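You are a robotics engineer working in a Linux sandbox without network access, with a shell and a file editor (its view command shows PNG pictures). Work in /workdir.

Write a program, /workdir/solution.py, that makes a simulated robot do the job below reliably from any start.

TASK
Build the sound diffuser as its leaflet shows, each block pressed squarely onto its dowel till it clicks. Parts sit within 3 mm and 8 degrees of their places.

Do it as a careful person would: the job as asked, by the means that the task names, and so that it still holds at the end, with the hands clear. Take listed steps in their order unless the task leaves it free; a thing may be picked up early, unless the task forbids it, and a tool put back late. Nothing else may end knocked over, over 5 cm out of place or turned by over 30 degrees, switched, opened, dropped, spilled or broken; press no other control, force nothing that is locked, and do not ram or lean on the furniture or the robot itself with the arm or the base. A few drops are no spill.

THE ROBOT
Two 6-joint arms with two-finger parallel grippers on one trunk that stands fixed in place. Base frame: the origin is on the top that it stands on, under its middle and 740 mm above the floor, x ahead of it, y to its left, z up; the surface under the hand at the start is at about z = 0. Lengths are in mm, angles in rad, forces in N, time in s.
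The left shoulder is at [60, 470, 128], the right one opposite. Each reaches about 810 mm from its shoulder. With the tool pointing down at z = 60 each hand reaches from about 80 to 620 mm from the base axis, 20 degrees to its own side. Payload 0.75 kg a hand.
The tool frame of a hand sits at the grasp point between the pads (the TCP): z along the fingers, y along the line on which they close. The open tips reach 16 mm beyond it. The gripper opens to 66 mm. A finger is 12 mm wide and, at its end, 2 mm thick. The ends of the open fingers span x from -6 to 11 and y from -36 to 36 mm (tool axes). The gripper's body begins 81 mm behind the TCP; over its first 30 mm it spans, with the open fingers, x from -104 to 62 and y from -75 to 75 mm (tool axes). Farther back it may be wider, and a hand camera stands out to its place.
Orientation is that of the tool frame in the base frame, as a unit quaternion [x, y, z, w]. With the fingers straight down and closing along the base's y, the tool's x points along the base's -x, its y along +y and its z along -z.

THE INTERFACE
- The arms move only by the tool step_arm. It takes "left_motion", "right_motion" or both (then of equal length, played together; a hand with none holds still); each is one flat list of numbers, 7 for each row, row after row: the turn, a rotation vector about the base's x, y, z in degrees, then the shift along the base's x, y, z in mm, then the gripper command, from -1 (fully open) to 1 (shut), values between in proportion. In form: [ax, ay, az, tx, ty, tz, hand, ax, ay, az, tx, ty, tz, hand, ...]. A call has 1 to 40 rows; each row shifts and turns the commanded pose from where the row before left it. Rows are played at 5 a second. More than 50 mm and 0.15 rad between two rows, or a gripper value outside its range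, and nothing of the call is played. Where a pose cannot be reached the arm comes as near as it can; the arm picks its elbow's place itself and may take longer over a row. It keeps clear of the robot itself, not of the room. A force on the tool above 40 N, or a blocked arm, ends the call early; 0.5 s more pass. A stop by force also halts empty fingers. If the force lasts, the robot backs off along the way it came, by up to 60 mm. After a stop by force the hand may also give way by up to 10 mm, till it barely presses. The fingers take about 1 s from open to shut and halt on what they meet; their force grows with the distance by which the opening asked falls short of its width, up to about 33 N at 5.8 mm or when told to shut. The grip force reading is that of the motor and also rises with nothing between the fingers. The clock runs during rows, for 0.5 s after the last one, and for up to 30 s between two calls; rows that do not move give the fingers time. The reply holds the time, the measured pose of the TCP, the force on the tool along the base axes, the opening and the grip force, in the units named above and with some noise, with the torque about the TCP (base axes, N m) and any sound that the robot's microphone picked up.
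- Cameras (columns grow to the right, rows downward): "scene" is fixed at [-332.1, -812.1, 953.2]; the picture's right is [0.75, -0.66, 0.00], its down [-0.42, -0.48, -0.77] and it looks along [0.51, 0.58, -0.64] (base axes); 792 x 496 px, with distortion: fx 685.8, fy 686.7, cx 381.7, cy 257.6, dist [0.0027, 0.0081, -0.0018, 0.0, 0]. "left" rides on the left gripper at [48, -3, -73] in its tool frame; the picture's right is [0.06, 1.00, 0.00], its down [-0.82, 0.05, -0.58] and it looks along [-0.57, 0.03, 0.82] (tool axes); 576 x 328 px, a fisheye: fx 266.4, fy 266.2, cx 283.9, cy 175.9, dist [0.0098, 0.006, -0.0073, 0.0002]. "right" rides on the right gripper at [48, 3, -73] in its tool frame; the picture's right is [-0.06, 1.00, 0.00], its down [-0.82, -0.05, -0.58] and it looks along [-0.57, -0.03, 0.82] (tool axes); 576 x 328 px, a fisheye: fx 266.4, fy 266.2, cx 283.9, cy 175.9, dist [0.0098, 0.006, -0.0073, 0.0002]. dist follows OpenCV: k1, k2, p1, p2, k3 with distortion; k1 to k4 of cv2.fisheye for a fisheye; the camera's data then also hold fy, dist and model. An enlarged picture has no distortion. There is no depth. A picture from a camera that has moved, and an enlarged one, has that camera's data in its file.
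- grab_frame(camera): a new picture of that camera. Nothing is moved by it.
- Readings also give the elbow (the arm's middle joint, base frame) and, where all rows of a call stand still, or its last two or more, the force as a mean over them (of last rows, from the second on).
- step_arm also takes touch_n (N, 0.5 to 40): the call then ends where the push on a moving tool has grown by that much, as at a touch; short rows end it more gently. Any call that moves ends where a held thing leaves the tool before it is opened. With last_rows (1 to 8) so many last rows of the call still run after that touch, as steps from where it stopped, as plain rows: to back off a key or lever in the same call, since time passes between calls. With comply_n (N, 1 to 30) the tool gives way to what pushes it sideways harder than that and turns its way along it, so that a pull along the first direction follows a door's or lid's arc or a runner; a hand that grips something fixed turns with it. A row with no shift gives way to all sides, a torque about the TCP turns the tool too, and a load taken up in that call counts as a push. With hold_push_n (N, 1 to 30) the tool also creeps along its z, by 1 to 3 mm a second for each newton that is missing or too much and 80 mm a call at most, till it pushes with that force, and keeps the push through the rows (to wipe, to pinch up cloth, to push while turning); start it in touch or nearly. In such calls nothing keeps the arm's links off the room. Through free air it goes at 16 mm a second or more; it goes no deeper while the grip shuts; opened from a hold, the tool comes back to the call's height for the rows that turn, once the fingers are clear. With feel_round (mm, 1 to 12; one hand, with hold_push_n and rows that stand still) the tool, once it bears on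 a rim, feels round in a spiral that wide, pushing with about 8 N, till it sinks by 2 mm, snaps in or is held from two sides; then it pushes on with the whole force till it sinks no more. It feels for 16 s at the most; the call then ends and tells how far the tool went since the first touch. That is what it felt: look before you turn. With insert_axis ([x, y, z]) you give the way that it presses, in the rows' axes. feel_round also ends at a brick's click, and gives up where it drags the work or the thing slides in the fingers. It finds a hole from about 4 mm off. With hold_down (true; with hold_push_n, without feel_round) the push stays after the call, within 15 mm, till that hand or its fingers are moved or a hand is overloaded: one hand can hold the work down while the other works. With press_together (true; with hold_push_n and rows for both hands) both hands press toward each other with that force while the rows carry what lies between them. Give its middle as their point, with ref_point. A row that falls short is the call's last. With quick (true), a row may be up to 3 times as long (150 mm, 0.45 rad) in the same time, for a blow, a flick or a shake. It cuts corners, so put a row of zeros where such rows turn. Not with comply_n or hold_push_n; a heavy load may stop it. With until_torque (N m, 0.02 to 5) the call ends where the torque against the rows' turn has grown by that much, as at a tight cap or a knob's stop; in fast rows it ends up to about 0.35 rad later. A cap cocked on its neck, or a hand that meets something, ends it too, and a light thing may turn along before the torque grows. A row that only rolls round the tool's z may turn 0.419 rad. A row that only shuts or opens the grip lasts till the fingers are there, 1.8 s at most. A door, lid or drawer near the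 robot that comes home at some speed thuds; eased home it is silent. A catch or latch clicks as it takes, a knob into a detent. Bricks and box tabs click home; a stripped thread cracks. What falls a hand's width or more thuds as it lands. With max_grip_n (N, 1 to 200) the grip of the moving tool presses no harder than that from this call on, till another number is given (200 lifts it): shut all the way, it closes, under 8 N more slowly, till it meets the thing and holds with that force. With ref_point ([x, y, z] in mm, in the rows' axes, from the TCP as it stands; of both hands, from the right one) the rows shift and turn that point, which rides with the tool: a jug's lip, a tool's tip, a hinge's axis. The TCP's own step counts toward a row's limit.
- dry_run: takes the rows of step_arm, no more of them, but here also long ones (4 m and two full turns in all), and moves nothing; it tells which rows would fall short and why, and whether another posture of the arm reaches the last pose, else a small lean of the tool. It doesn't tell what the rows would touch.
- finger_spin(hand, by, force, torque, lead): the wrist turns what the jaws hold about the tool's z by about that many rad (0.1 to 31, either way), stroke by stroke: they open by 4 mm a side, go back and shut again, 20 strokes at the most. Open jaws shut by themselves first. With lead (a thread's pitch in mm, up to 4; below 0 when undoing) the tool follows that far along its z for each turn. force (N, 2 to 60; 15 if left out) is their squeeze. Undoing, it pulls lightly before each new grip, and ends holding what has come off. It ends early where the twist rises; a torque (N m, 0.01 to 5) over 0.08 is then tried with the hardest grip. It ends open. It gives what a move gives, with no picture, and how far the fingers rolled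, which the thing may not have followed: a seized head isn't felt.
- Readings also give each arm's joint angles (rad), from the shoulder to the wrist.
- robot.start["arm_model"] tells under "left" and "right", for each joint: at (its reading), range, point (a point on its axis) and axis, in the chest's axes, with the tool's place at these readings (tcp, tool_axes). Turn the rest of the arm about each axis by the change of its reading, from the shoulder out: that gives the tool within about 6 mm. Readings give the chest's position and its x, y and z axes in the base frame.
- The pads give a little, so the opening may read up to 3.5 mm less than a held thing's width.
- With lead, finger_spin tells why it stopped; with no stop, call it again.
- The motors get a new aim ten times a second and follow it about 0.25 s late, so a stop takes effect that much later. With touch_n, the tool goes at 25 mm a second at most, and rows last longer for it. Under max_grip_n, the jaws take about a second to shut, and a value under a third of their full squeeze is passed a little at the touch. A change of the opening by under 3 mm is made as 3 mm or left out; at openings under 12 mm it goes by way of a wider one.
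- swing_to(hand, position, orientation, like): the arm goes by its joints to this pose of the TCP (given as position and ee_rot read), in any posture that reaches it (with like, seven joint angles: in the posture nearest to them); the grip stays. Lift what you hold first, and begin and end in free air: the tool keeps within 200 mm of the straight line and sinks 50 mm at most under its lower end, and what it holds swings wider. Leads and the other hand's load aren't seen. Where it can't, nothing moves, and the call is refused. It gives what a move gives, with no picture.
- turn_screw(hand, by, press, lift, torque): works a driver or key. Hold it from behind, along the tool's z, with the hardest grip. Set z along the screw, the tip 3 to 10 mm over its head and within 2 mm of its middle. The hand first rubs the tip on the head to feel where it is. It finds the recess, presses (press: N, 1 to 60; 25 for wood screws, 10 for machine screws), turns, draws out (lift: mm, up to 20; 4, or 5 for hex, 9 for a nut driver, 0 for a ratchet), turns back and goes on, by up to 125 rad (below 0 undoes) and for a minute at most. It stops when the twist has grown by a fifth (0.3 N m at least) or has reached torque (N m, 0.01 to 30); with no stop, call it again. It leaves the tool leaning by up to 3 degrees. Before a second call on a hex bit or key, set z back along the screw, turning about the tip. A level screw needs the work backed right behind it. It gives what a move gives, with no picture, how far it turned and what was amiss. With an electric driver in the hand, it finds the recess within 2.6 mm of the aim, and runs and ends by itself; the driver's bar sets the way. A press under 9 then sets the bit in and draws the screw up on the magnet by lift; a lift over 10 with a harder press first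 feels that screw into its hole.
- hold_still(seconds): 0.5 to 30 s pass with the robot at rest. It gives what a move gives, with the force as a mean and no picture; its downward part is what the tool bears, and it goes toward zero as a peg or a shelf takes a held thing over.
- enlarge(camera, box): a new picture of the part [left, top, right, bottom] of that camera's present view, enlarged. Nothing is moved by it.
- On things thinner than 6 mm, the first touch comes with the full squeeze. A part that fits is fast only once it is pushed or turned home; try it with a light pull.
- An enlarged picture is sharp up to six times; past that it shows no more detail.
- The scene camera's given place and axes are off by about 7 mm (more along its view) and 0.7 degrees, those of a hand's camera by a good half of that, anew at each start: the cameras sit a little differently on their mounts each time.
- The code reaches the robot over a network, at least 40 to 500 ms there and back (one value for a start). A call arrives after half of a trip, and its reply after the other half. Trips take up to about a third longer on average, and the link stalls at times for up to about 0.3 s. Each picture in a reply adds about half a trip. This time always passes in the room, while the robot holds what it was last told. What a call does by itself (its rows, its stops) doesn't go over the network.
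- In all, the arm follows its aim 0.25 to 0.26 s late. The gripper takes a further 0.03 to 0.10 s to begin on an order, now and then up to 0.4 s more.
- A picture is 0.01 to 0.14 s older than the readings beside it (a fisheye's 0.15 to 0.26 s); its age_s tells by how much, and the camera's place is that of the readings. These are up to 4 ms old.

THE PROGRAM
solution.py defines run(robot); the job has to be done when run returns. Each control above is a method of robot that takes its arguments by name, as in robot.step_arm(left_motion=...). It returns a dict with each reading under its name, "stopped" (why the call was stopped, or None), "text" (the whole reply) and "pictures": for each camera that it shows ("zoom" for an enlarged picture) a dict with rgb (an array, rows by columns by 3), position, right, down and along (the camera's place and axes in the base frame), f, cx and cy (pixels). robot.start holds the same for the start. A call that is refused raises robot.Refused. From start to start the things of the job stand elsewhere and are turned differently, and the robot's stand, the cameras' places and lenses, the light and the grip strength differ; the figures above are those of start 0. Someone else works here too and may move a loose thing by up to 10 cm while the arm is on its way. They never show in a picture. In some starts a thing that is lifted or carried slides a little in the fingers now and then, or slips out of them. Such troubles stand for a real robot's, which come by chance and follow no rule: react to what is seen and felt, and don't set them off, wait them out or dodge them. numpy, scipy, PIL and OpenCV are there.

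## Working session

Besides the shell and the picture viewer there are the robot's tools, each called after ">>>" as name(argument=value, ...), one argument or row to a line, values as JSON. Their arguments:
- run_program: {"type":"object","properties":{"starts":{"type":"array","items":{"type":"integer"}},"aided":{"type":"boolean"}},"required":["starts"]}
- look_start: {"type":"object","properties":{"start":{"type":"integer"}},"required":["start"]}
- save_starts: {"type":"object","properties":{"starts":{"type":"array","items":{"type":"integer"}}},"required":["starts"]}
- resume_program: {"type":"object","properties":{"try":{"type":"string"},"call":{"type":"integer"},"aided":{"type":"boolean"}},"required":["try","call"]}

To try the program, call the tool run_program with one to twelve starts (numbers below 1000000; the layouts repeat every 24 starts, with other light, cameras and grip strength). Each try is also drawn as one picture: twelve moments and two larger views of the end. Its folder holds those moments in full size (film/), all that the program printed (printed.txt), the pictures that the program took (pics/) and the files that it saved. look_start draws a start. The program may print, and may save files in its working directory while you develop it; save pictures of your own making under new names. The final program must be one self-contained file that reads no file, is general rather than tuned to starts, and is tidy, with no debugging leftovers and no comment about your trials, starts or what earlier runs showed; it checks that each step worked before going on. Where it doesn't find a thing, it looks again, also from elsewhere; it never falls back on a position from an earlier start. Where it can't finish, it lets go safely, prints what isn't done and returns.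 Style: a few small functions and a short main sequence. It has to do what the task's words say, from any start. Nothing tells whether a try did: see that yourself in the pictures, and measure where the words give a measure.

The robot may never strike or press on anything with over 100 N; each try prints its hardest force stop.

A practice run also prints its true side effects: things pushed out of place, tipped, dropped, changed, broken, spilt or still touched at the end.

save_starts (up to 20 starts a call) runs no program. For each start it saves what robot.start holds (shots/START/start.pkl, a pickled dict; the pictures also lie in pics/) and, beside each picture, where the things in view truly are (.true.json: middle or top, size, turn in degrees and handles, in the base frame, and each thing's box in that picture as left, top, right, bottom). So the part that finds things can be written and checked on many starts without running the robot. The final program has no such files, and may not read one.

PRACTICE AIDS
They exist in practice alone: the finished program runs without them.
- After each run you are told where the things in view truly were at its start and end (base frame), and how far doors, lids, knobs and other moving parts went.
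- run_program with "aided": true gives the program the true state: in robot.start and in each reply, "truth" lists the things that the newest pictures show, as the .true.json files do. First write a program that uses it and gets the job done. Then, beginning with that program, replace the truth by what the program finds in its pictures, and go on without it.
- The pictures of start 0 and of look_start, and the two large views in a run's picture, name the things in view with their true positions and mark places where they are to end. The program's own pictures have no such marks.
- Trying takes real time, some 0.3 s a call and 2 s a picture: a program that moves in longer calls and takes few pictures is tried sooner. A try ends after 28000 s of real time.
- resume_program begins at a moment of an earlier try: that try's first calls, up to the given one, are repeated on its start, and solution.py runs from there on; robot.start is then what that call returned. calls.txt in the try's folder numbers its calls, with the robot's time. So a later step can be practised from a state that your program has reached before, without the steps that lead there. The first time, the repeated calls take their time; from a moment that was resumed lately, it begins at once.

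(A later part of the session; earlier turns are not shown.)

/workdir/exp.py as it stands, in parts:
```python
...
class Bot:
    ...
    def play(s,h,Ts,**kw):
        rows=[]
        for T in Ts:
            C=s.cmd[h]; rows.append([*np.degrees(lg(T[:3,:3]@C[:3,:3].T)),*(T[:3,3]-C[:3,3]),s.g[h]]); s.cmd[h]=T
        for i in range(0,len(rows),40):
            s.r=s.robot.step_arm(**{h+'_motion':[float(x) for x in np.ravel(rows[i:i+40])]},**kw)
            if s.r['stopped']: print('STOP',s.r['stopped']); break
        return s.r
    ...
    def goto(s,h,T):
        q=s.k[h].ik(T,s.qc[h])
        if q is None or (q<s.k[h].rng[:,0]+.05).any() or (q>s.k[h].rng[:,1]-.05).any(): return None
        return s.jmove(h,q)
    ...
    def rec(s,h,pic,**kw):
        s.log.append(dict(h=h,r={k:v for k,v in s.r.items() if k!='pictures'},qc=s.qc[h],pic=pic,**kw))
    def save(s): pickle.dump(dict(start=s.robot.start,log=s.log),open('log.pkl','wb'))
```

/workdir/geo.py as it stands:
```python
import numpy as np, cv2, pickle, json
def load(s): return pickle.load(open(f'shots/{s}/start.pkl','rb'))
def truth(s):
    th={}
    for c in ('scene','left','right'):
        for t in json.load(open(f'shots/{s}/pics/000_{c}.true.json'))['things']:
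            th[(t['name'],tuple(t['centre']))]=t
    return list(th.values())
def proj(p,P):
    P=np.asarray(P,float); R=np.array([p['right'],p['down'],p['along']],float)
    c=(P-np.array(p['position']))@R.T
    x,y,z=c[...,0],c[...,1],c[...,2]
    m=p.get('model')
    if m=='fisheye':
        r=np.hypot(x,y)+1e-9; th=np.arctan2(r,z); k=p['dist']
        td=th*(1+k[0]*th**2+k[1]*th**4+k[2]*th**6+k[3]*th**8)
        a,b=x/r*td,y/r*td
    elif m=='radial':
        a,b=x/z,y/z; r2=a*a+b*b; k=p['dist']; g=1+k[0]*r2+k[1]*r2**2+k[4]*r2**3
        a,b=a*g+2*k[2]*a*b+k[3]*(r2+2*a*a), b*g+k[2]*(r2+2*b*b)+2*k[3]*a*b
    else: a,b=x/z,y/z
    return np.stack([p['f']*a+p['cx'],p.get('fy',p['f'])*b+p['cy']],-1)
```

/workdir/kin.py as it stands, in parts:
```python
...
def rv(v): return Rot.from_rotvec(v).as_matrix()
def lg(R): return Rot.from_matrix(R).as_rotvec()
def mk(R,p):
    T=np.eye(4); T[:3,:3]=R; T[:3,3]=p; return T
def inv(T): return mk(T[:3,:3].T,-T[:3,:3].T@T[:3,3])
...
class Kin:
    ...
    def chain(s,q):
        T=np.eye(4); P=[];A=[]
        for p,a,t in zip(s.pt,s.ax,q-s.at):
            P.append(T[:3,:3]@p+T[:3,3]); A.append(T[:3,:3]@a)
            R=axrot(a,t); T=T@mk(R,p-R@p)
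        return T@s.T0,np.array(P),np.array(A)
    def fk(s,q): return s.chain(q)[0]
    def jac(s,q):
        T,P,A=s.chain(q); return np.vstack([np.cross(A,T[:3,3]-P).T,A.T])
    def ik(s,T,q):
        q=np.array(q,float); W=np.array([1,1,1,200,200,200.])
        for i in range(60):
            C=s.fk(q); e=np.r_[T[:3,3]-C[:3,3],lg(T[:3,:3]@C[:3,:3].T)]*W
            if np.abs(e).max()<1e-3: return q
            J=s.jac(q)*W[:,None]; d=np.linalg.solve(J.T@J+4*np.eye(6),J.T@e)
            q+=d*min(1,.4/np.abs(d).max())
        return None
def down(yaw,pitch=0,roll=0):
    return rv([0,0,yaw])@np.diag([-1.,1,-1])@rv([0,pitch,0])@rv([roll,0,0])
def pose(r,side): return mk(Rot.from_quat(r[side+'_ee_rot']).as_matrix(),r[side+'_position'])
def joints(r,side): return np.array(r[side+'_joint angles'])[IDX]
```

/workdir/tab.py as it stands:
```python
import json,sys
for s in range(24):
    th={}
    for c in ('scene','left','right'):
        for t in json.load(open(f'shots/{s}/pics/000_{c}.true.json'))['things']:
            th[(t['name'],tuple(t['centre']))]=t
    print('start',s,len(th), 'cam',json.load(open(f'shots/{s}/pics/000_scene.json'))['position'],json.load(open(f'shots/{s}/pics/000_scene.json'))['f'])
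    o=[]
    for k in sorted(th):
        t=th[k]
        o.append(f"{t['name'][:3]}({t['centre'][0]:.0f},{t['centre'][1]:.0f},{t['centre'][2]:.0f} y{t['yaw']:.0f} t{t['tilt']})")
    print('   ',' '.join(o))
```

```bash
cd /workdir; ls -l --time-style=full-iso runs/005_start*/{solution.py,log.pkl}; cat > v1.py <<'E'
import pickle,cv2,sys
from geo import *
from kin import *
L=pickle.load(open('runs/005_start7/log.pkl','rb'))
pan=[t for t in L['start']['truth'] if 'panel' in t['name']][0]
G=np.array([[i*46,j*46,0] for j in(-1,0,1) for i in(-2,-1,0,1,2)])@rv([0,0,np.radians(pan['yaw'])]).T+[*pan['centre'][:2],40]
ims=[]
for e in L['log'][::4][:12]:
    im=e['pic']['rgb'][...,::-1].copy()
    for u in proj(e['pic'],G): cv2.circle(im,tuple(int(x) for x in u),3,(0,255,0),-1)
    ims.append(cv2.resize(im,(400,400),interpolation=cv2.INTER_AREA))
while len(ims)<12: ims.append(ims[0]*0)
cv2.imwrite('/tmp/a.png',np.vstack([np.hstack(ims[i:i+4]) for i in(0,4,8)]))
k={h:Kin(L['start'],h) for h in('left','right')}
for e in L['log'][::4]:
    h=e['h'];q=joints(e['r'],h);T=k[h].fk(q);M=pose(e['r'],h)
    p=e['pic']; C=inv(M)@mk(np.array([p['right'],p['down'],p['along']]).T,p['position'])
    print(h,np.round(T[:3,3]-M[:3,3],1),np.round(np.degrees(lg(T[:3,:3]@M[:3,:3].T)),2),np.round((q-e['qc'])*1e3),C[:3,3].round(1),np.degrees(lg(C[:3,:3])).round(2))
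E
python3 v1.py
```

```text
-rw-r--r-- 1 agent agent 46322474 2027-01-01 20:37:51.887940915 +0000 runs/005_start12/log.pkl
-rw-r--r-- 1 agent agent     1225 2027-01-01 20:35:35.698175592 +0000 runs/005_start12/solution.py
-rw-r--r-- 1 agent agent 46322073 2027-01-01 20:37:46.891940704 +0000 runs/005_start7/log.pkl
-rw-r--r-- 1 agent agent     1225 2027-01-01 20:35:34.691017912 +0000 runs/005_start7/solution.py
right [-0.3  0.3  0.1] [0.08 0.02 0.08] [  3.   2.   4. -26.   9.  10.] [ 48.6   4.1 -74.5] [-26.91 -28.47  90.27]
right [-0.7  0.  -0.8] [-0.05  0.08  0.19] [ -2.  25.  -5.  20.  14. -16.] [ 48.4   4.2 -74. ] [-26.94 -28.63  90.18]
right [-0.6 -0.   0.3] [-0.08  0.04  0.03] [  5.  23. -13. -23.  16.  21.] [ 48.4   3.7 -74. ] [-26.72 -28.59  90.22]
right [-0.  -0.2 -0.1] [-0.12 -0.03  0.  ] [  6.   0.  10. -23.   3.   4.] [ 48.3   3.7 -74.1] [-26.74 -28.65  90.3 ]
right [-0.3  0.4 -0.1] [-0.04  0.12 -0.02] [ 0. 29. -2.  7. -1. -1.] [ 48.4   3.8 -74.1] [-26.92 -28.48  90.41]
right [-0.2 -0.   0.4] [0.05 0.07 0.08] [ -8. -11.  15.   3.  -8.   2.] [ 48.5   3.9 -73.4] [-26.95 -28.5   90.15]
left [-0.2  0.1 -0.1] [ 0.14 -0.01  0.01] [-0. -2. 21. 17.  3.  1.] [ 46.2  -3.8 -73.8] [-28.03 -26.47  83.67]
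left [ 0.5 -0.  -0.2] [ 0.06 -0.02  0.03] [ -4.  23. -12.  16.  23.  -5.] [ 46.2  -3.4 -73.7] [-28.06 -26.54  83.71]
left [-0.4 -0.5  0. ] [-0.03 -0.05 -0.04] [  4.  46. -36.  -1.  47.  10.] [ 46.3  -3.9 -74. ] [-28.1  -26.38  83.67]
left [ 0.  -0.1  0.1] [-0.01 -0.09 -0.03] [  3.   7.   7. -12.   5.  -9.] [ 46.4  -3.9 -73.5] [-28.01 -26.46  83.61]
left [ 0.1  0.3 -0.1] [-0.04 -0.09 -0.01] [  1. -10.  35.   2. -14.   8.] [ 46.6  -4.  -73.2] [-28.07 -26.56  83.71]
```

View /tmp/a.png

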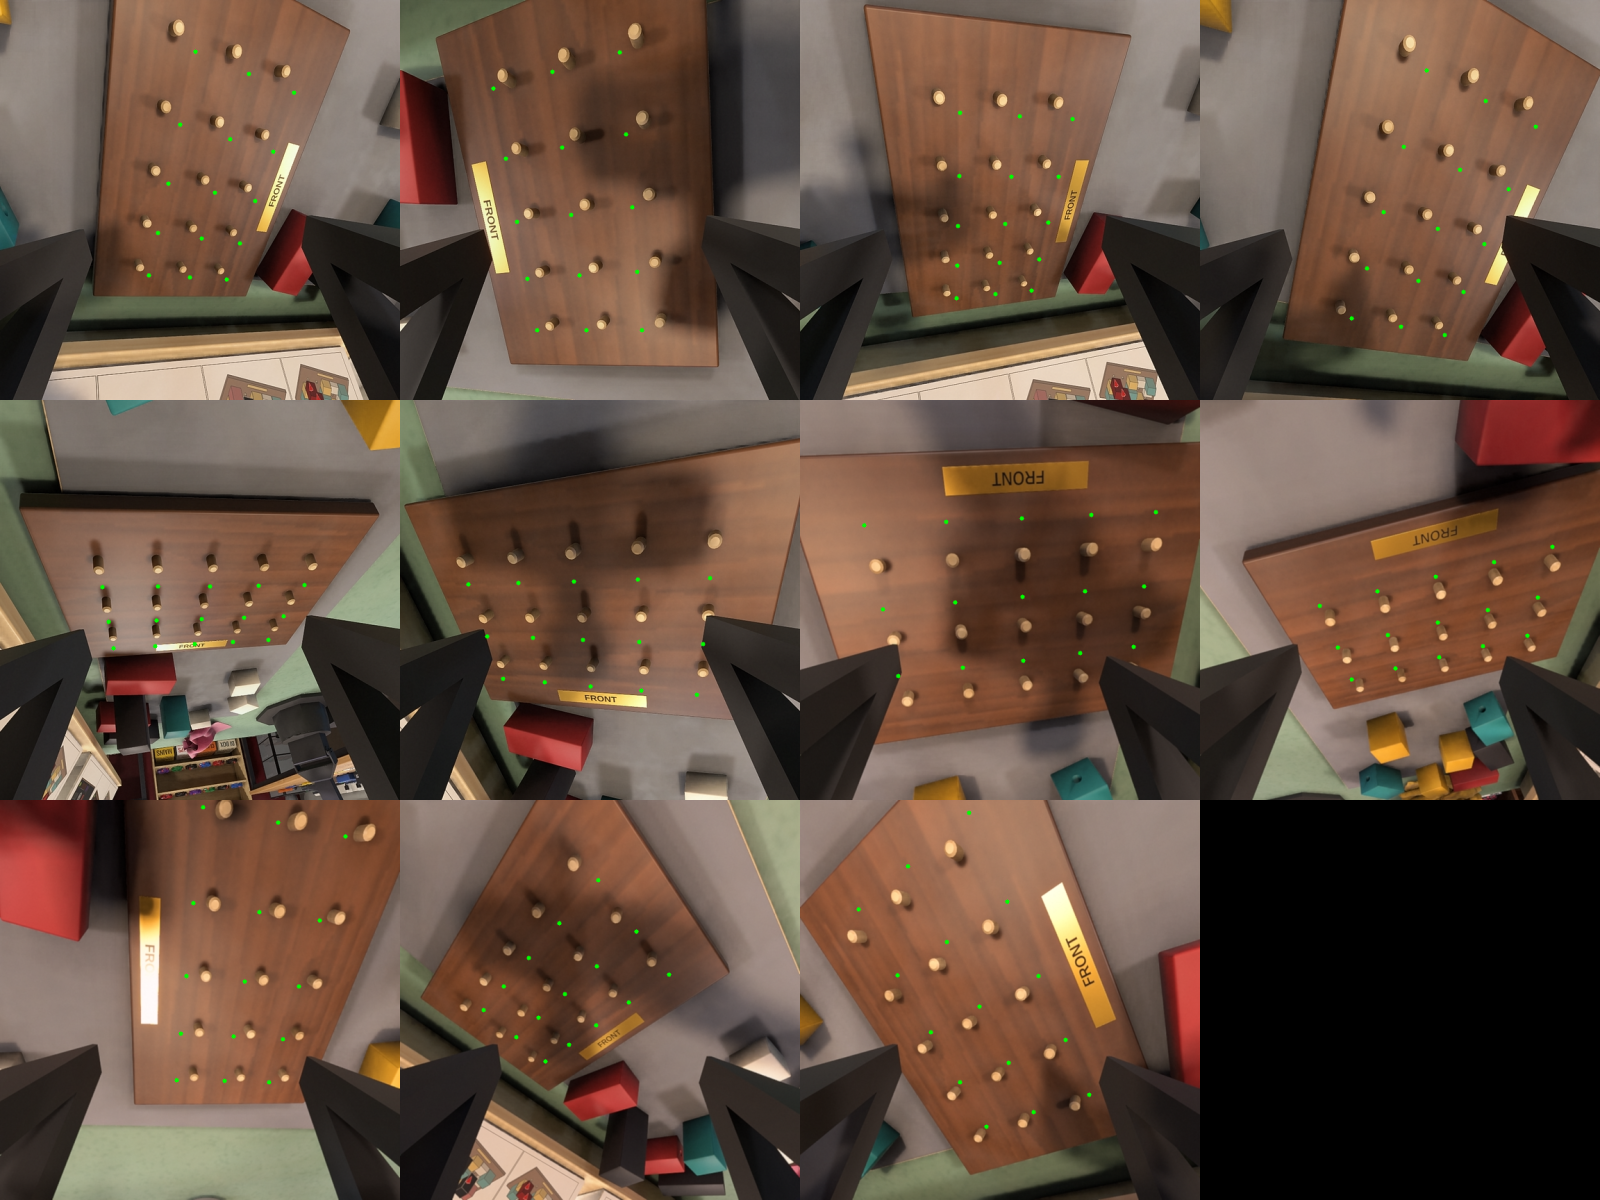

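```bash
cd /workdir; cat > v2.py <<'E'
import pickle,cv2,sys
from geo import *
from kin import *
L=pickle.load(open('runs/005_start7/log.pkl','rb'))
k={h:Kin(L['start'],h) for h in('left','right')}
np.set_printoptions(suppress=True,linewidth=200)
for e in L['log'][:22]:
    h=e['h'];q=joints(e['r'],h);T=k[h].fk(e['qc']);M=pose(e['r'],h)
    print(q.round(2),np.round(M[:3,3]-T[:3,3],1),np.round(np.degrees(lg(M[:3,:3]@T[:3,:3].T)),1),np.round((q-e['qc'])*1e3),e['r'][h+'_ft_force'])
ims=[]
for i,(x,y) in ((0,(260,40)),(4,(200,110)),(24,(330,220)),(36,(250,130))):
    im=L['log'][i]['pic']['rgb'][max(y-50,0):max(y-50,0)+100,x-50:x+50,::-1]
    ims.append(cv2.resize(im,None,fx=4,fy=4,interpolation=cv2.INTER_CUBIC))
cv2.imwrite('/tmp/a.png',np.hstack(ims))
E
python3 v2.py
```

```text
[0.76 0.35 1.11 0.29 1.47 0.42] [ 0.8 -4.2 -4.3] [-1.8 -0.2 -0.4] [  3.   2.   4. -26.   9.  10.] [-9.7, -9.9, -6.0]
[ 1.13  0.22  1.34 -0.16  1.28  1.34] [ 1.5  1.1 -8.1] [-2.1  0.1 -0.2] [  3.  29. -17. -15.  24.   2.] [6.1, 13.0, 2.5]
[ 1.06  0.61  0.86 -0.14  1.48 -1.43] [-2.5 -0.9 -4.4] [-0.2  1.3  0.5] [ -4.   2.   7.  20.   4. -11.] [-10.4, -15.4, -6.3]
[ 1.15  0.36  1.17 -0.38  1.37 -1.53] [  1.7   1.2 -11.6] [-1.1  1.8 -0.1] [-11.  28. -13.  25.  13. -12.] [6.7, 14.1, 4.0]
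[ 1.    0.32  1.36 -0.18  1.08 -1.99] [ -1.1   0.9 -12.2] [-1.3  1.7  0.2] [ -2.  25.  -5.  20.  14. -16.] [8.2, 12.2, 2.0]
[0.89 0.51 1.04 0.06 1.37 0.89] [-3.2 -1.8 -5.1] [-1.7 -0.1  0.2] [ 11.   4.   4. -22.  13.   9.] [-8.8, -10.8, -3.9]
[0.97 0.44 1.06 0.03 1.38 2.15] [  3.8   0.4 -12.4] [-2.8  1.2  0.2] [ -2.  50. -50.  -8.  52.  -3.] [10.2, 12.4, 4.1]
[0.77 0.33 1.19 0.45 1.31 1.53] [  3.7   3.1 -11.7] [-2.9  0.9 -0.2] [ 11.  46. -48. -39.  35.  36.] [10.6, 11.2, 4.2]
[1.01 0.2  1.34 0.04 1.28 0.86] [ 3.1  0.4 -7.8] [-1.7 -0.  -0.9] [  5.  23. -13. -23.  16.  21.] [7.8, 11.9, 5.2]
[0.7  0.58 1.02 0.48 1.35 2.03] [-1.7 -2.1 -5.9] [-2.4  1.1  0.8] [  5.  26. -35. -24.  49.  15.] [-13.1, -10.5, -3.4]
[0.96 0.48 1.05 0.07 1.43 2.03] [  1.5   1.5 -11.7] [-2.7  1.1 -0.5] [  5.  49. -49. -17.  50.  18.] [9.9, 13.5, 3.2]
[ 1.23  0.54  0.84 -0.41  1.64  0.22] [ 1.8 -2.5 -4.2] [-0.8  0.  -0.1] [-4.  0. 13. -3. -2. -3.] [-5.7, -18.2, -7.1]
[0.77 0.75 0.57 0.29 1.85 0.44] [-0.6 -1.6 -4. ] [-1.4 -0.3 -0.1] [  6.   0.  10. -23.   3.   4.] [-15.7, -15.1, -7.5]
[ 1.19  0.96  0.27 -0.41  2.    0.7 ] [-0.7  0.1 -4.3] [-1.5 -0.3  0.4] [  6.  49. -77. -23.  45. -26.] [-4.1, -8.4, -1.1]
[ 0.89  0.76  0.24  0.    1.99 -2.08] [  1.6   1.5 -11.8] [-1.2  2.4  0. ] [  -9.   92. -137.   23.   87.    2.] [-1.2, -0.6, -2.5]
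[ 0.94  0.73  0.63 -0.    1.73 -2.18] [  2.8  -0.9 -14.9] [-1.2  2.3 -0.4] [-13.  40. -24.  21.  23.  -2.] [14.0, 17.1, 4.1]
[ 0.44  0.45  1.17  0.61  1.5  -1.34] [  2.2   1.8 -12.8] [-0.2  1.4  0.1] [ 0. 29. -2.  7. -1. -1.] [15.1, 7.0, 2.6]
[ 1.15  0.22  1.37 -0.24  1.32  0.51] [ 1.7  0.7 -8.5] [-1.3  0.   0.2] [ 2. 19.  0. -9.  1. -2.] [5.2, 12.0, 4.5]
[ 0.75  0.72  0.62  0.24  1.73 -0.95] [-2.  -0.4 -4. ] [-0.2  0.8 -0.4] [ 0. -4. 22.  4. -7.  8.] [-14.6, -13.7, -7.3]
[0.91 0.3  1.15 0.14 1.46 0.67] [ 4.3 -0.7 -8.4] [-1.8  0.1 -0.5] [ -1.  24. -12. -17.  13.   6.] [7.4, 8.6, 2.7]
[ 1.09  0.39  1.22 -0.24  1.36 -0.41] [ 2.  -3.6  0.3] [ 0.3  0.  -0.5] [ -8. -11.  15.   3.  -8.   2.] [1.5, 2.0, 3.6]
[ 1.02  0.52  0.86 -0.11  1.63  0.67] [-2.3 -1.5 -4.8] [-1.5 -0.4  0.2] [ 12.  -0.  17. -22.   1.   2.] [-10.3, -15.0, -8.2]
```

View /tmp/a.png

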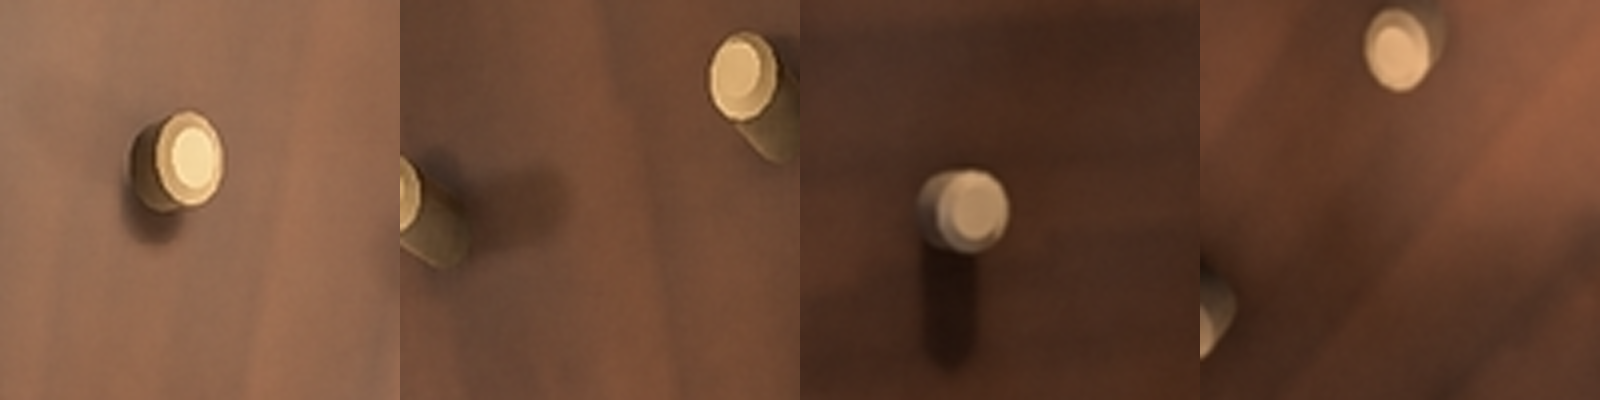

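```bash
cd /workdir; cat > cal1.py <<'E'
import pickle,cv2,sys
from geo import *
from kin import *
from scipy.optimize import least_squares
from scipy.ndimage import maximum_filter, map_coordinates
np.set_printoptions(suppress=True,linewidth=200,precision=2)
GRID=np.array([[i*46.,j*46.,0] for j in(-1,0,1) for i in(-2,-1,0,1,2)])
def camT(p): return mk(Rot.from_matrix(np.array([p['right'],p['down'],p['along']]).T).as_matrix(),p['position'])
def pj(p,T,P):
    c=(P-T[:3,3])@T[:3,:3]; return np.stack([p['f']*c[...,0]/c[...,2]+p['cx'],p['f']*c[...,1]/c[...,2]+p['cy']],-1)
def rect(p,T,W,ext,res,img):
    X,Y=np.meshgrid(np.arange(-ext[0],ext[0],res),np.arange(-ext[1],ext[1],res))
    P=np.stack([X,Y,0*X],-1)@W[:3,:3].T+W[:3,3]
    uv=pj(p,T,P).astype('f4'); return cv2.remap(img,uv[...,0],uv[...,1],cv2.INTER_LINEAR,borderMode=cv2.BORDER_REPLICATE),uv
def upd(T,x): return T@mk(rv(x[:3]),x[3:])
def solve(p,W):
    T=camT(p); g=np.log(p['rgb'][...,1].astype('f4')+8)
    im,uv=rect(p,T,W,(160,120),1,g)
    S=cv2.GaussianBlur(im,(0,0),2)-cv2.GaussianBlur(im,(0,0),6)
    S2=cv2.GaussianBlur(np.clip(im-cv2.morphologyEx(im,cv2.MORPH_OPEN,np.ones((15,15))),0,.5),(0,0),2)
    pk=(S2==maximum_filter(S2,15))&(S2>.12)&(S>.06)
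    C=np.argwhere(pk)[:,::-1]-[160,120]
    best=(0,None)
    for c0 in C:
      for k in range(15):
        for sx in (.92,1,1.08):
          for sy in(.92,1,1.08):
            Gs=GRID[:,:2]*[sx,sy]; t=c0-Gs[k]
            if np.abs(t).max()>34: continue
            d=np.linalg.norm(Gs[:,None]+t-C[None],axis=2); sc=np.clip(1-(d.min(1)/10)**2,0,1).sum()
            if sc>best[0]: best=(sc,d)
    d=best[1]; ok=d.min(1)<10; U=np.array([uv[y+120,x+160] for x,y in C[d.argmin(1)]])
    P=GRID@W[:3,:3].T+W[:3,3]
    x=least_squares(lambda x:(pj(p,upd(T,x),P[ok])-U[ok]).ravel(),np.zeros(6),loss='soft_l1').x; T=upd(T,x)
    a=np.linspace(0,2*np.pi,40,endpoint=False); ring=np.c_[np.cos(a),np.sin(a),0*a]
    o=np.arange(-2,2.01,.1); O=np.stack(np.meshgrid(o,o,[0]),-1).reshape(-1,3)
    for it in range(2):
        U=[];Q=[]
        for c in P:
            def val(r,dz):
                u=pj(p,T,c+O[:,None]+ring*r+[0,0,dz]); return map_coordinates(g,[u[...,1],u[...,0]],order=1,mode='nearest')
            s=np.clip(val(3.4,-1.5)-val(4.6,-1.5),-.1,.5).mean(1); i=s.argmax()
            w=np.clip(s-(s[i]-.02),0,None); U.append(pj(p,T,c+(w@O)/w.sum())); Q.append(s[i])
        U=np.array(U); ok=np.array(Q)>.17
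        f=least_squares(lambda x:(pj(p,upd(T,x),P[ok])-U[ok]).ravel(),np.zeros(6),loss='cauchy',f_scale=.3); T=upd(T,f.x)
    return T,ok,U,np.median(np.abs(f.fun))
if __name__=='__main__':
  for run in sys.argv[1:]:
    L=pickle.load(open(f'runs/{run}/log.pkl','rb'))
    pan=[t for t in L['start']['truth'] if 'panel' in t['name']][0]
    W=mk(rv([0,0,np.radians(pan['yaw'])]),[*pan['centre'][:2],40])
    out=[]
    for e in L['log']:
        try: T,ok,U,r=solve(e['pic'],W)
        except Exception as x: print('fail',x); continue
        out.append(dict(h=e['h'],r=e['r'],qc=e['qc'],T=T,ok=ok,U=U,res=r,pic={k:v for k,v in e['pic'].items() if k!='rgb'}))
    print([(int(o['ok'].sum()),round(float(o['res']),2)) for o in out])
    pickle.dump(dict(start={k:v for k,v in L['start'].items() if k!='pictures'},W=W,out=out),open(f'runs/{run}/cal.pkl','wb'))
E
python3 cal1.py 005_start7 005_start12
cat > cal2.py <<'E'
from cal1 import *
def gtorque(k,q):
    T,P,A=k.chain(q); com=[(P[1]+P[2])/2,(P[2]+P[4])/2,T[:3,3]-T[:3,2]*130]; m=[.8,.7,.9]; first=[1,2,5]
    tau=np.zeros(6)
    for c,mm,f in zip(com,m,first):
        for j in range(f+1): tau[j]+=A[j]@np.cross(c-P[j],[0,0,-9.81*mm])/1000
    return tau
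for run in sys.argv[1:]:
  D=pickle.load(open(f'runs/{run}/cal.pkl','rb'))
  for h in('right','left'):
    k=Kin(D['start'],h); O=[o for o in D['out'] if o['h']==h and o['ok'].sum()>=12 and o['res']<.3]
    Cm=[inv(pose(o['r'],h))@camT(o['pic']) for o in O]; C0=mk(Rot.from_matrix([c[:3,:3] for c in Cm]).mean().as_matrix(),np.mean([c[:3,3] for c in Cm],0))
    Q=[k.ik(camT(o['pic'])@inv(C0),joints(o['r'],h)) for o in O]
    tau=[gtorque(k,q) for q in Q]
    for name,use in (('off',0),('off+sag',1)):
        def res(x):
            out=[]
            Wd=mk(rv([0,0,x[12]]),[x[13],x[14],0])
            for o,q,t in zip(O,Q,tau):
                T=k.fk(q+x[:6]+use*x[15:21]*t)@upd(C0,x[6:12]); E=inv(D['W']@Wd)@T@inv(inv(D['W'])@o['T'])
                out.append(np.r_[E[:3,3],np.degrees(lg(E[:3,:3]))*3])
            return np.r_[np.ravel(out),x[6:9]/.007*.5,x[9:12]/4*.5,x[15:21]/.05*.5,x[12]/.005*.5,x[13]/.5,x[14]/20]
        f=least_squares(res,np.zeros(21),x_scale=[.01]*9+[1]*3+[.01,1,1]+[.01]*6,loss='soft_l1'); x=f.x; r=f.fun[:6*len(O)].reshape(-1,6)/[1,1,1,3,3,3]
        print(run,h,len(O),name,'rms',r.std(0),'\n   dq',np.degrees(x[:6]),'cam',np.degrees(x[6:9]),x[9:12],'W',np.degrees(x[12]),x[13:15],'sag',np.degrees(x[15:21]))
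E
python3 cal2.py 005_start7 005_start12
```

```text
[(15, 0.03), (15, 0.05), (14, 0.12), (15, 0.04), (15, 0.05), (12, 0.06), (15, 0.05), (15, 0.03), (15, 0.02), (14, 0.08), (14, 0.06), (15, 0.05), (15, 0.05), (15, 0.05), (15, 0.03), (12, 0.1), (15, 0.05), (15, 0.03), (15, 0.04), (15, 0.02), (15, 0.06), (15, 0.03), (15, 0.05), (15, 0.05), (14, 0.09), (15, 0.05), (15, 0.03), (15, 0.08), (15, 0.03), (15, 0.03), (15, 0.03), (14, 0.06), (15, 0.05), (15, 0.06), (15, 0.03), (15, 0.05), (15, 0.07), (15, 0.02), (15, 0.05), (15, 0.08), (15, 0.05), (13, 0.08), (15, 0.03), (15, 0.04)]
[(15, 0.04), (15, 0.06), (15, 0.04), (15, 0.05), (15, 0.05), (15, 0.03), (15, 0.06), (15, 0.06), (14, 0.05), (15, 0.18), (14, 0.06), (14, 0.1), (15, 0.12), (15, 0.11), (13, 0.13), (12, 0.02), (15, 0.08), (15, 0.05), (15, 0.05), (15, 0.09), (13, 0.08), (14, 0.05), (14, 0.08), (15, 0.09), (15, 0.06), (15, 0.03), (15, 0.05), (15, 0.04), (15, 0.06), (15, 0.04), (15, 0.05), (15, 0.06), (15, 0.08), (15, 0.03), (14, 0.03), (15, 0.16), (15, 0.05), (15, 0.05), (15, 0.03), (15, 0.12), (14, 0.12), (14, 0.04), (15, 0.07), (15, 0.06)]Traceback (most recent call last):
  File "/workdir/cal2.py", line 14, in <module>
    tau=[gtorque(k,q) for q in Q]
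         ~~~~~~~^^^^^
  File "/workdir/cal2.py", line 3, in gtorque
    T,P,A=k.chain(q); com=[(P[1]+P[2])/2,(P[2]+P[4])/2,T[:3,3]-T[:3,2]*130]; m=[.8,.7,.9]; first=[1,2,5]
          ~~~~~~~^^^
  File "/workdir/kin.py", line 20, in chain
    for p,a,t in zip(s.pt,s.ax,q-s.at):
                               ~^~~~~
TypeError: unsupported operand type(s) for -: 'NoneType' and 'float'
```

```bash
cd /workdir; sed -i 's/J.T@J+4\*np.eye(6)/J.T@J+(.01+min(np.abs(e).max(),20))*np.eye(6)/' kin.py; python3 cal2.py 005_start7 005_start12
```

```text
Traceback (most recent call last):
  File "/workdir/cal2.py", line 14, in <module>
    tau=[gtorque(k,q) for q in Q]
         ~~~~~~~^^^^^
  File "/workdir/cal2.py", line 3, in gtorque
    T,P,A=k.chain(q); com=[(P[1]+P[2])/2,(P[2]+P[4])/2,T[:3,3]-T[:3,2]*130]; m=[.8,.7,.9]; first=[1,2,5]
          ~~~~~~~^^^
  File "/workdir/kin.py", line 20, in chain
    for p,a,t in zip(s.pt,s.ax,q-s.at):
                               ~^~~~~
TypeError: unsupported operand type(s) for -: 'NoneType' and 'float'
```

```bash
cd /workdir; cat >> kin.py <<'E'
def fuse(k,T,q0):
    q=q0.copy(); W=np.r_[[1/.1]*3,[1/.0004]*3]
    for i in range(3):
        C=k.fk(q); e=np.r_[T[:3,3]-C[:3,3],lg(T[:3,:3]@C[:3,:3].T)]*W; J=k.jac(q)*W[:,None]
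        q+=np.linalg.solve(J.T@J+np.eye(6)/.001**2,J.T@e+(q0-q)/.001**2)
    return q
E
sed -i "s/Q=\[k.ik(camT/Q=[fuse(k,camT/" cal2.py; python3 cal2.py 005_start7 005_start12
```

```text
005_start7 right 22 off rms [0.35 0.55 0.3  0.11 0.12 0.1 ] 
   dq [ 0.29  0.23 -0.22 -0.25 -0.43  0.91] cam [-0.13  0.35  0.24] [-0.69  4.98  6.58] W 0.6398628556995583 [-0.04  7.15] sag [0. 0. 0. 0. 0. 0.]
005_start7 right 22 off+sag rms [0.37 0.54 0.31 0.1  0.11 0.1 ] 
   dq [ 0.26  0.03 -0.2  -0.25 -0.38  0.91] cam [-0.12  0.34  0.24] [-0.67  4.56  7.24] W 0.6221258440608445 [-0.04  7.54] sag [-0.    0.01 -0.    0.31  0.36  0.03]
005_start7 left 22 off rms [0.27 0.29 0.34 0.12 0.12 0.12] 
   dq [-1.16  0.24 -0.41  1.25  2.07 -1.13] cam [-0.09  0.15  0.11] [-0.27 -3.44 -0.86] W 1.0263373334507628 [0.05 4.72] sag [0. 0. 0. 0. 0. 0.]
005_start7 left 22 off+sag rms [0.26 0.28 0.31 0.1  0.07 0.12] 
   dq [-1.24 -0.05 -0.9   1.29  2.19 -1.11] cam [-0.08  0.15  0.11] [-0.3  -4.17  0.21] W 1.0910201590372517 [0.05 3.88] sag [-0.    0.01  0.15  0.6   0.15  0.06]
005_start12 right 22 off rms [0.13 0.14 0.23 0.08 0.1  0.06] 
   dq [-0.89 -0.03 -0.18  2.04  1.01 -0.04] cam [-0.42  0.47  0.27] [ 3.2  -1.44 10.07] W -0.4211835729292442 [-0.05  7.86] sag [0. 0. 0. 0. 0. 0.]
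005_start12 right 22 off+sag rms [0.15 0.12 0.21 0.07 0.09 0.06] 
   dq [-0.82 -0.3  -0.14  2.05  1.03 -0.02] cam [-0.41  0.45  0.26] [ 3.24 -1.66 10.45] W -0.3693419637847525 [-0.05  6.99] sag [ 0.    0.02  0.02  0.22 -0.16 -0.  ]
005_start12 left 22 off rms [0.38 0.27 0.28 0.09 0.07 0.07] 
   dq [-1.24 -0.15  0.24  2.79  1.56 -0.62] cam [0.32 0.13 0.09] [-0.13 -0.45  1.52] W 0.35948559788033957 [0.05 4.55] sag [0. 0. 0. 0. 0. 0.]
005_start12 left 22 off+sag rms [0.37 0.22 0.27 0.1  0.07 0.06] 
   dq [-1.26  0.01  1.27  2.78  1.48 -0.62] cam [0.32 0.13 0.09] [-0.13 -0.23  1.21] W 0.38303316601474974 [0.05 4.87] sag [ 0.   -0.02 -0.27 -0.17  0.13  0.03]
```

```bash
cd /workdir; cat > cal3.py <<'E'
from cal1 import *
def gtorque(k,q):
    T,P,A=k.chain(q); com=[(P[1]+P[2])/2,(P[2]+P[4])/2,T[:3,3]-T[:3,2]*130]; m=[.8,.7,.9]; first=[1,2,5]
    tau=np.zeros(6)
    for c,mm,f in zip(com,m,first):
        for j in range(f+1): tau[j]+=A[j]@np.cross(c-P[j],[0,0,-9.81*mm])/1000
    return tau
for run in sys.argv[1:]:
  D=pickle.load(open(f'runs/{run}/cal.pkl','rb')); A={}
  for h in('right','left'):
    k=Kin(D['start'],h); O=[o for o in D['out'] if o['h']==h]
    Cm=[inv(pose(o['r'],h))@camT(o['pic']) for o in O]; C0=mk(Rot.from_matrix([c[:3,:3] for c in Cm]).mean().as_matrix(),np.mean([c[:3,3] for c in Cm],0))
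    Q=[fuse(k,camT(o['pic'])@inv(C0),joints(o['r'],h)) for o in O]
    sg=np.tanh(np.diff(np.vstack([Q[0],Q]),axis=0)/.02)
    A[h]=(k,O,C0,Q,[gtorque(k,q) for q in Q],sg)
  for name,use,ub in (('off',0,0),('sag',1,0),('sag+bl',1,1)):
        def res(X):
            out=[];pr=[]; Wd=mk(rv([0,0,X[0]]),X[1:4])
            for h,x in zip(A,X[5:].reshape(2,-1)):
                k,O,C0,Q,tau,SG=A[h]
                for o,q,t,s in zip(O,Q,tau,SG):
                    M=inv(D['W'])@o['T']; M[:3,3]*=1+X[4]
                    T=k.fk(q+x[:6]+use*x[12:18]*t+ub*x[18:24]*s)@upd(C0,x[6:12]); E=inv(D['W']@Wd)@T@inv(M)
                    out.append(np.r_[E[:3,3],np.degrees(lg(E[:3,:3]))*3])
                pr+=[x[6:9]/.007*.2,x[9:12]/4*.2,x[12:24]/.05*.2]
            return np.r_[np.ravel(out),np.concatenate(pr)]
        f=least_squares(res,np.zeros(53),x_scale=[.01,1,1,1,.01]+([.01]*9+[1]*3+[.01]*12)*2,loss='soft_l1',f_scale=.4); X=f.x; r=f.fun[:6*44].reshape(-1,6)/[1,1,1,3,3,3]
        print(run,name,'rms',r.std(0),'W',np.degrees(X[:1]),X[1:4],'pitch',46*(1+X[4:5]))
        for x in X[5:].reshape(2,-1): print('   dq',np.degrees(x[:6]),'cam',np.degrees(x[6:9]),x[9:12],'sag',np.degrees(x[12:18]),'bl',np.degrees(x[18:]))
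E
python3 cal3.py 005_start7 005_start12
```

```text
005_start7 off rms [0.31 0.44 0.3  0.11 0.13 0.11] W [0.9] [1.8  5.91 0.68] pitch [46.11]
   dq [ 0.5   0.22 -0.29 -0.25 -0.35  0.89] cam [-0.13  0.34  0.24] [-0.71  5.3   5.88] sag [-0. -0. -0.  0. -0.  0.] bl [-0. -0. -0. -0. -0.  0.]
   dq [-0.94  0.2  -0.43  1.24  2.1  -1.03] cam [-0.09  0.15  0.11] [-0.33 -3.13 -1.66] sag [0. 0. 0. 0. 0. 0.] bl [0. 0. 0. 0. 0. 0.]
005_start7 sag rms [0.31 0.45 0.31 0.1  0.09 0.11] W [0.93] [ 1.73  5.41 -1.09] pitch [46.08]
   dq [ 0.52  0.22 -0.52 -0.24 -0.4   0.87] cam [-0.12  0.34  0.24] [-0.71  4.41  7.3 ] sag [0.   0.   0.06 0.32 0.34 0.13] bl [ 0. -0. -0.  0. -0. -0.]
   dq [-1.01 -0.03 -0.87  1.29  2.11 -1.06] cam [-0.08  0.15  0.11] [-0.33 -4.36  0.25] sag [-0.    0.01  0.15  0.7   0.2   0.25] bl [0. 0. 0. 0. 0. 0.]
005_start7 sag+bl rms [0.29 0.43 0.29 0.1  0.09 0.08] W [0.91] [ 1.89  5.51 -1.12] pitch [46.05]
   dq [ 0.53  0.2  -0.51 -0.24 -0.42  0.89] cam [-0.14  0.34  0.23] [-0.66  4.39  7.47] sag [-0.    0.    0.08  0.14  0.23  0.05] bl [ 0.   -0.02 -0.04 -0.05 -0.02 -0.06]
   dq [-1.   -0.12 -0.9   1.29  2.12 -1.05] cam [-0.08  0.15  0.11] [-0.39 -4.46  0.69] sag [0.   0.02 0.16 0.66 0.29 0.05] bl [ 0.01 -0.02 -0.01 -0.01  0.   -0.07]
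005_start12 off rms [0.35 0.25 0.28 0.09 0.13 0.09] W [0.2] [-1.04  4.66  0.72] pitch [45.87]
   dq [-0.6  -0.11 -0.12  2.05  1.1  -0.34] cam [-0.43  0.46  0.27] [ 3.05 -1.45 10.4 ] sag [-0.  0. -0. -0. -0.  0.] bl [ 0. -0.  0.  0. -0. -0.]
   dq [-1.33 -0.25  0.31  2.8   1.61 -0.85] cam [0.31 0.12 0.09] [ 0.   -0.52  1.84] sag [0. 0. 0. 0. 0. 0.] bl [0. 0. 0. 0. 0. 0.]
005_start12 sag rms [0.37 0.23 0.26 0.09 0.11 0.07] W [0.17] [-0.83  3.31  1.42] pitch [45.88]
   dq [-0.49 -0.6   0.45  2.06  1.1  -0.22] cam [-0.43  0.44  0.25] [ 3.16 -1.58 10.55] sag [ 0.    0.03 -0.08  0.26 -0.23 -0.01] bl [ 0.  0. -0.  0.  0.  0.]
   dq [-1.19 -0.38  2.06  2.79  1.52 -0.74] cam [0.31 0.13 0.09] [-0.08 -0.12  1.23] sag [-0.   -0.   -0.41 -0.09  0.04  0.16] bl [0. 0. 0. 0. 0. 0.]
005_start12 sag+bl rms [0.36 0.23 0.26 0.09 0.1  0.07] W [0.16] [-0.78  3.12  1.43] pitch [45.87]
   dq [-0.48 -0.64  0.5   2.06  1.12 -0.19] cam [-0.42  0.43  0.25] [ 3.19 -1.77 10.97] sag [ 0.    0.02 -0.09  0.37 -0.17 -0.  ] bl [ 0.03 -0.   -0.01  0.03 -0.02  0.01]
   dq [-1.17 -0.41  2.16  2.79  1.52 -0.74] cam [0.31 0.13 0.09] [-0.08 -0.18  1.34] sag [ 0.   -0.   -0.43 -0.06  0.07  0.14] bl [ 0.01 -0.01 -0.    0.01 -0.    0.01]
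```

```bash
cd /workdir; cat > solution.py <<'E'
import sys; sys.path.insert(0,'/workdir')
from exp import *
def run(robot):
    b=Bot(robot); sc=robot.start['pictures']['scene']
    b.goto('right',mk(down(.8),[250,-520,200]))
    p=np.array([330,60,190.]); v=p-sc['position']; v/=np.linalg.norm(v)
    z=np.array([0,0,-1.]); z-=v*(z@v); z/=np.linalg.norm(z); w=np.cross(z,v)
    h='left'
    for g in (-1,-.333):
      for x in (-v,w,v):
        b.g[h]=g
        R=np.array([x,np.cross(z,x),z]).T
        if b.goto(h,mk(R,p)) is None:
            R=np.array([-x,np.cross(z,-x),z]).T; print(b.goto(h,mk(R,p)) is None)
        u=proj(sc,p-z*110)
        b.rec(h,robot.enlarge(camera='scene',box=[int(u[0]-70),int(u[1]-80),int(u[0]+70),int(u[1]+80)])['pictures']['zoom'])
        u=proj(sc,p-z*40)
        b.rec(h,robot.enlarge(camera='scene',box=[int(u[0]-40),int(u[1]-40),int(u[0]+40),int(u[1]+40)])['pictures']['zoom'])
    for g in (-1,-.333,.4,1):
        b.g[h]=g; b.play(h,[b.cmd[h]]*6)
        b.rec(h,robot.enlarge(camera=h,box=[170,60,400,260])['pictures']['zoom'])
    b.save()
E
```

```text
(no output)
```

>>> run_program(
  starts=[0],
)

```text
start 0: the program ran to its end; ended at 36 s after 27 calls; force stops 0; side effects: none; picture: runs/006_start0/film.png
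truly, at the start (base frame, mm): diffuser panel middle [382.0, -97.0, 25.0], turned 26.0 degrees; red diffuser block middle [468.0, 210.0, 31.0], turned 140.0 degrees; yellow diffuser block middle [320.0, -351.0, 34.0], turned 121.0 degrees; black diffuser block middle [490.0, 101.0, 31.0], turned 44.0 degrees; white diffuser block middle [258.0, 159.0, 24.0], turned 94.0 degrees; teal diffuser block middle [397.0, -282.0, 44.0], turned -99.0 degrees; white diffuser block middle [356.0, 299.0, 24.0], turned 11.0 degrees; black diffuser block middle [477.0, -283.0, 64.0], turned -88.0 degrees; teal diffuser block middle [262.0, 278.0, 31.0], turned 130.0 degrees; red diffuser block middle [502.0, -357.0, 31.0], turned -3.0 degrees; yellow diffuser block middle [381.0, -463.0, 34.0], turned 97.0 degrees; teal diffuser block middle [423.0, -364.0, 31.0], turned 106.0 degrees; white diffuser block middle [320.0, 208.0, 24.0], turned -92.0 degrees; yellow diffuser block middle [317.0, -282.0, 34.0], turned -97.0 degrees; black diffuser block middle [398.0, 101.0, 31.0], turned 140.0 degrees; red diffuser block middle [387.0, 186.0, 31.0], turned -58.0 degrees
truly, at the end (base frame, mm): diffuser panel middle [382.0, -97.0, 25.0], turned 26.0 degrees; red diffuser block middle [468.0, 210.0, 31.0], turned 140.0 degrees; yellow diffuser block middle [320.0, -351.0, 34.0], turned 121.0 degrees; black diffuser block middle [490.0, 101.0, 31.0], turned 44.0 degrees; white diffuser block middle [258.0, 159.0, 24.0], turned 94.0 degrees; teal diffuser block middle [397.0, -282.0, 44.0], turned -99.0 degrees; white diffuser block middle [356.0, 299.0, 24.0], turned 11.0 degrees; black diffuser block middle [477.0, -283.0, 64.0], turned -88.0 degrees; teal diffuser block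 middle [262.0, 278.0, 31.0], turned 130.0 degrees; red diffuser block middle [502.0, -357.0, 31.0], turned -3.0 degrees; yellow diffuser block middle [381.0, -463.0, 34.0], turned 97.0 degrees; teal diffuser block middle [423.0, -364.0, 31.0], turned 106.0 degrees; white diffuser block middle [320.0, 208.0, 24.0], turned -92.0 degrees; yellow diffuser block middle [317.0, -282.0, 34.0], turned -97.0 degrees; black diffuser block middle [398.0, 101.0, 31.0], turned 140.0 degrees; red diffuser block middle [387.0, 186.0, 31.0], turned -58.0 degrees
False
False
```

```bash
cd /workdir; d=$(ls -d runs/* | tail -1); cat $d/printed.txt; cat > v3.py <<'E'
import pickle,cv2,sys
from geo import *
from kin import *
L=pickle.load(open(sys.argv[1]+'/log.pkl','rb'))['log']
ims=[]
for i in (0,2,4):
    e=L[i]; T=pose(e['r'],'left'); v=(T[:3,3]-e['pic']['position'])@T[:3,:3]; ax=1 if abs(v[0])>abs(v[1]) else 0
    A,Z=np.meshgrid(np.arange(-130,130,.5),np.arange(-260,40,.5)); P=np.zeros(A.shape+(3,)); P[...,ax]=A; P[...,2]=Z
    uv=proj(e['pic'],P@T[:3,:3].T+T[:3,3]).astype('f4')
    im=cv2.remap(e['pic']['rgb'][...,::-1],uv[...,0],uv[...,1],cv2.INTER_CUBIC); im=(255*(im/255)**.6).astype('u1')
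    for a in range(-120,130,20): cv2.line(im,(260+2*a,0),(260+2*a,8),(0,255,0)); cv2.putText(im,str(a),(250+2*a,20),0,.33,(0,255,0))
    for z in range(-240,40,20):
        cv2.putText(im,str(z),(0,524+2*z),0,.35,(0,255,0))
        for a in range(-120,130,20): cv2.circle(im,(260+2*a,520+2*z),1,(0,255,0))
    cv2.putText(im,'xy'[ax],(480,580),0,1,(0,255,0)); ims.append(im)
cv2.imwrite('/tmp/a.png',np.hstack(ims))
E
python3 v3.py $d
```

```text
False
False
```

View /tmp/a.png

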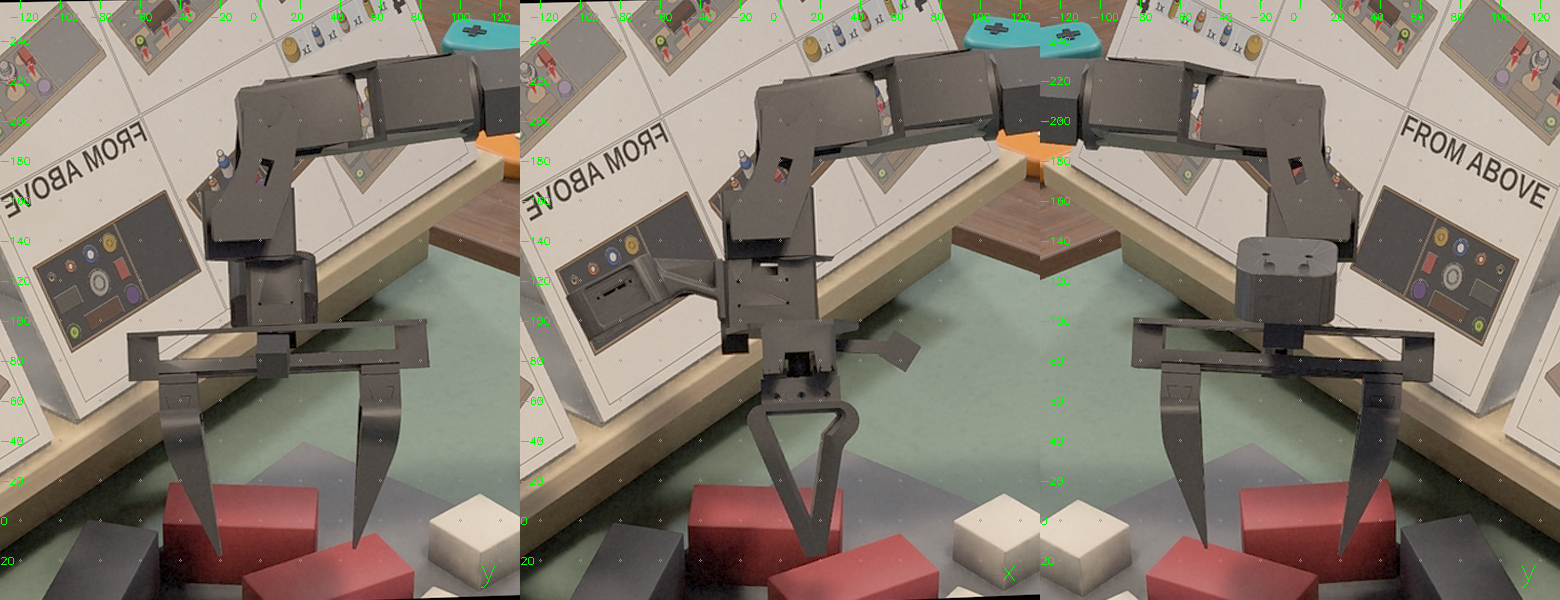

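```bash
cd /workdir
python3 -c "
import pickle,cv2,numpy as np
from geo import *; from kin import *
L=pickle.load(open('runs/006_start0/log.pkl','rb'))['log']
ims=[]
for e in L[-4:]:
    im=(255*(e['pic']['rgb'][...,::-1]/255)**.55).astype('u1').copy(); T=pose(e['r'],'left'); g=e['r']['left_finger_gap']/2
    for u in proj(e['pic'],np.array([[x,s*g,16] for x in(-3,8) for s in(-1,1)])@T[:3,:3].T+T[:3,3]): cv2.circle(im,tuple(int(x) for x in u),2,(0,255,0),-1)
    ims.append(im[100:]);print(g*2,e['pic']['f'])
cv2.imwrite('/tmp/a.png',np.vstack([np.hstack(ims[:2]),np.hstack(ims[2:])]))
"
```

```text
66.0 584.6
44.0 584.6
20.0 584.6
0.0 584.6
```

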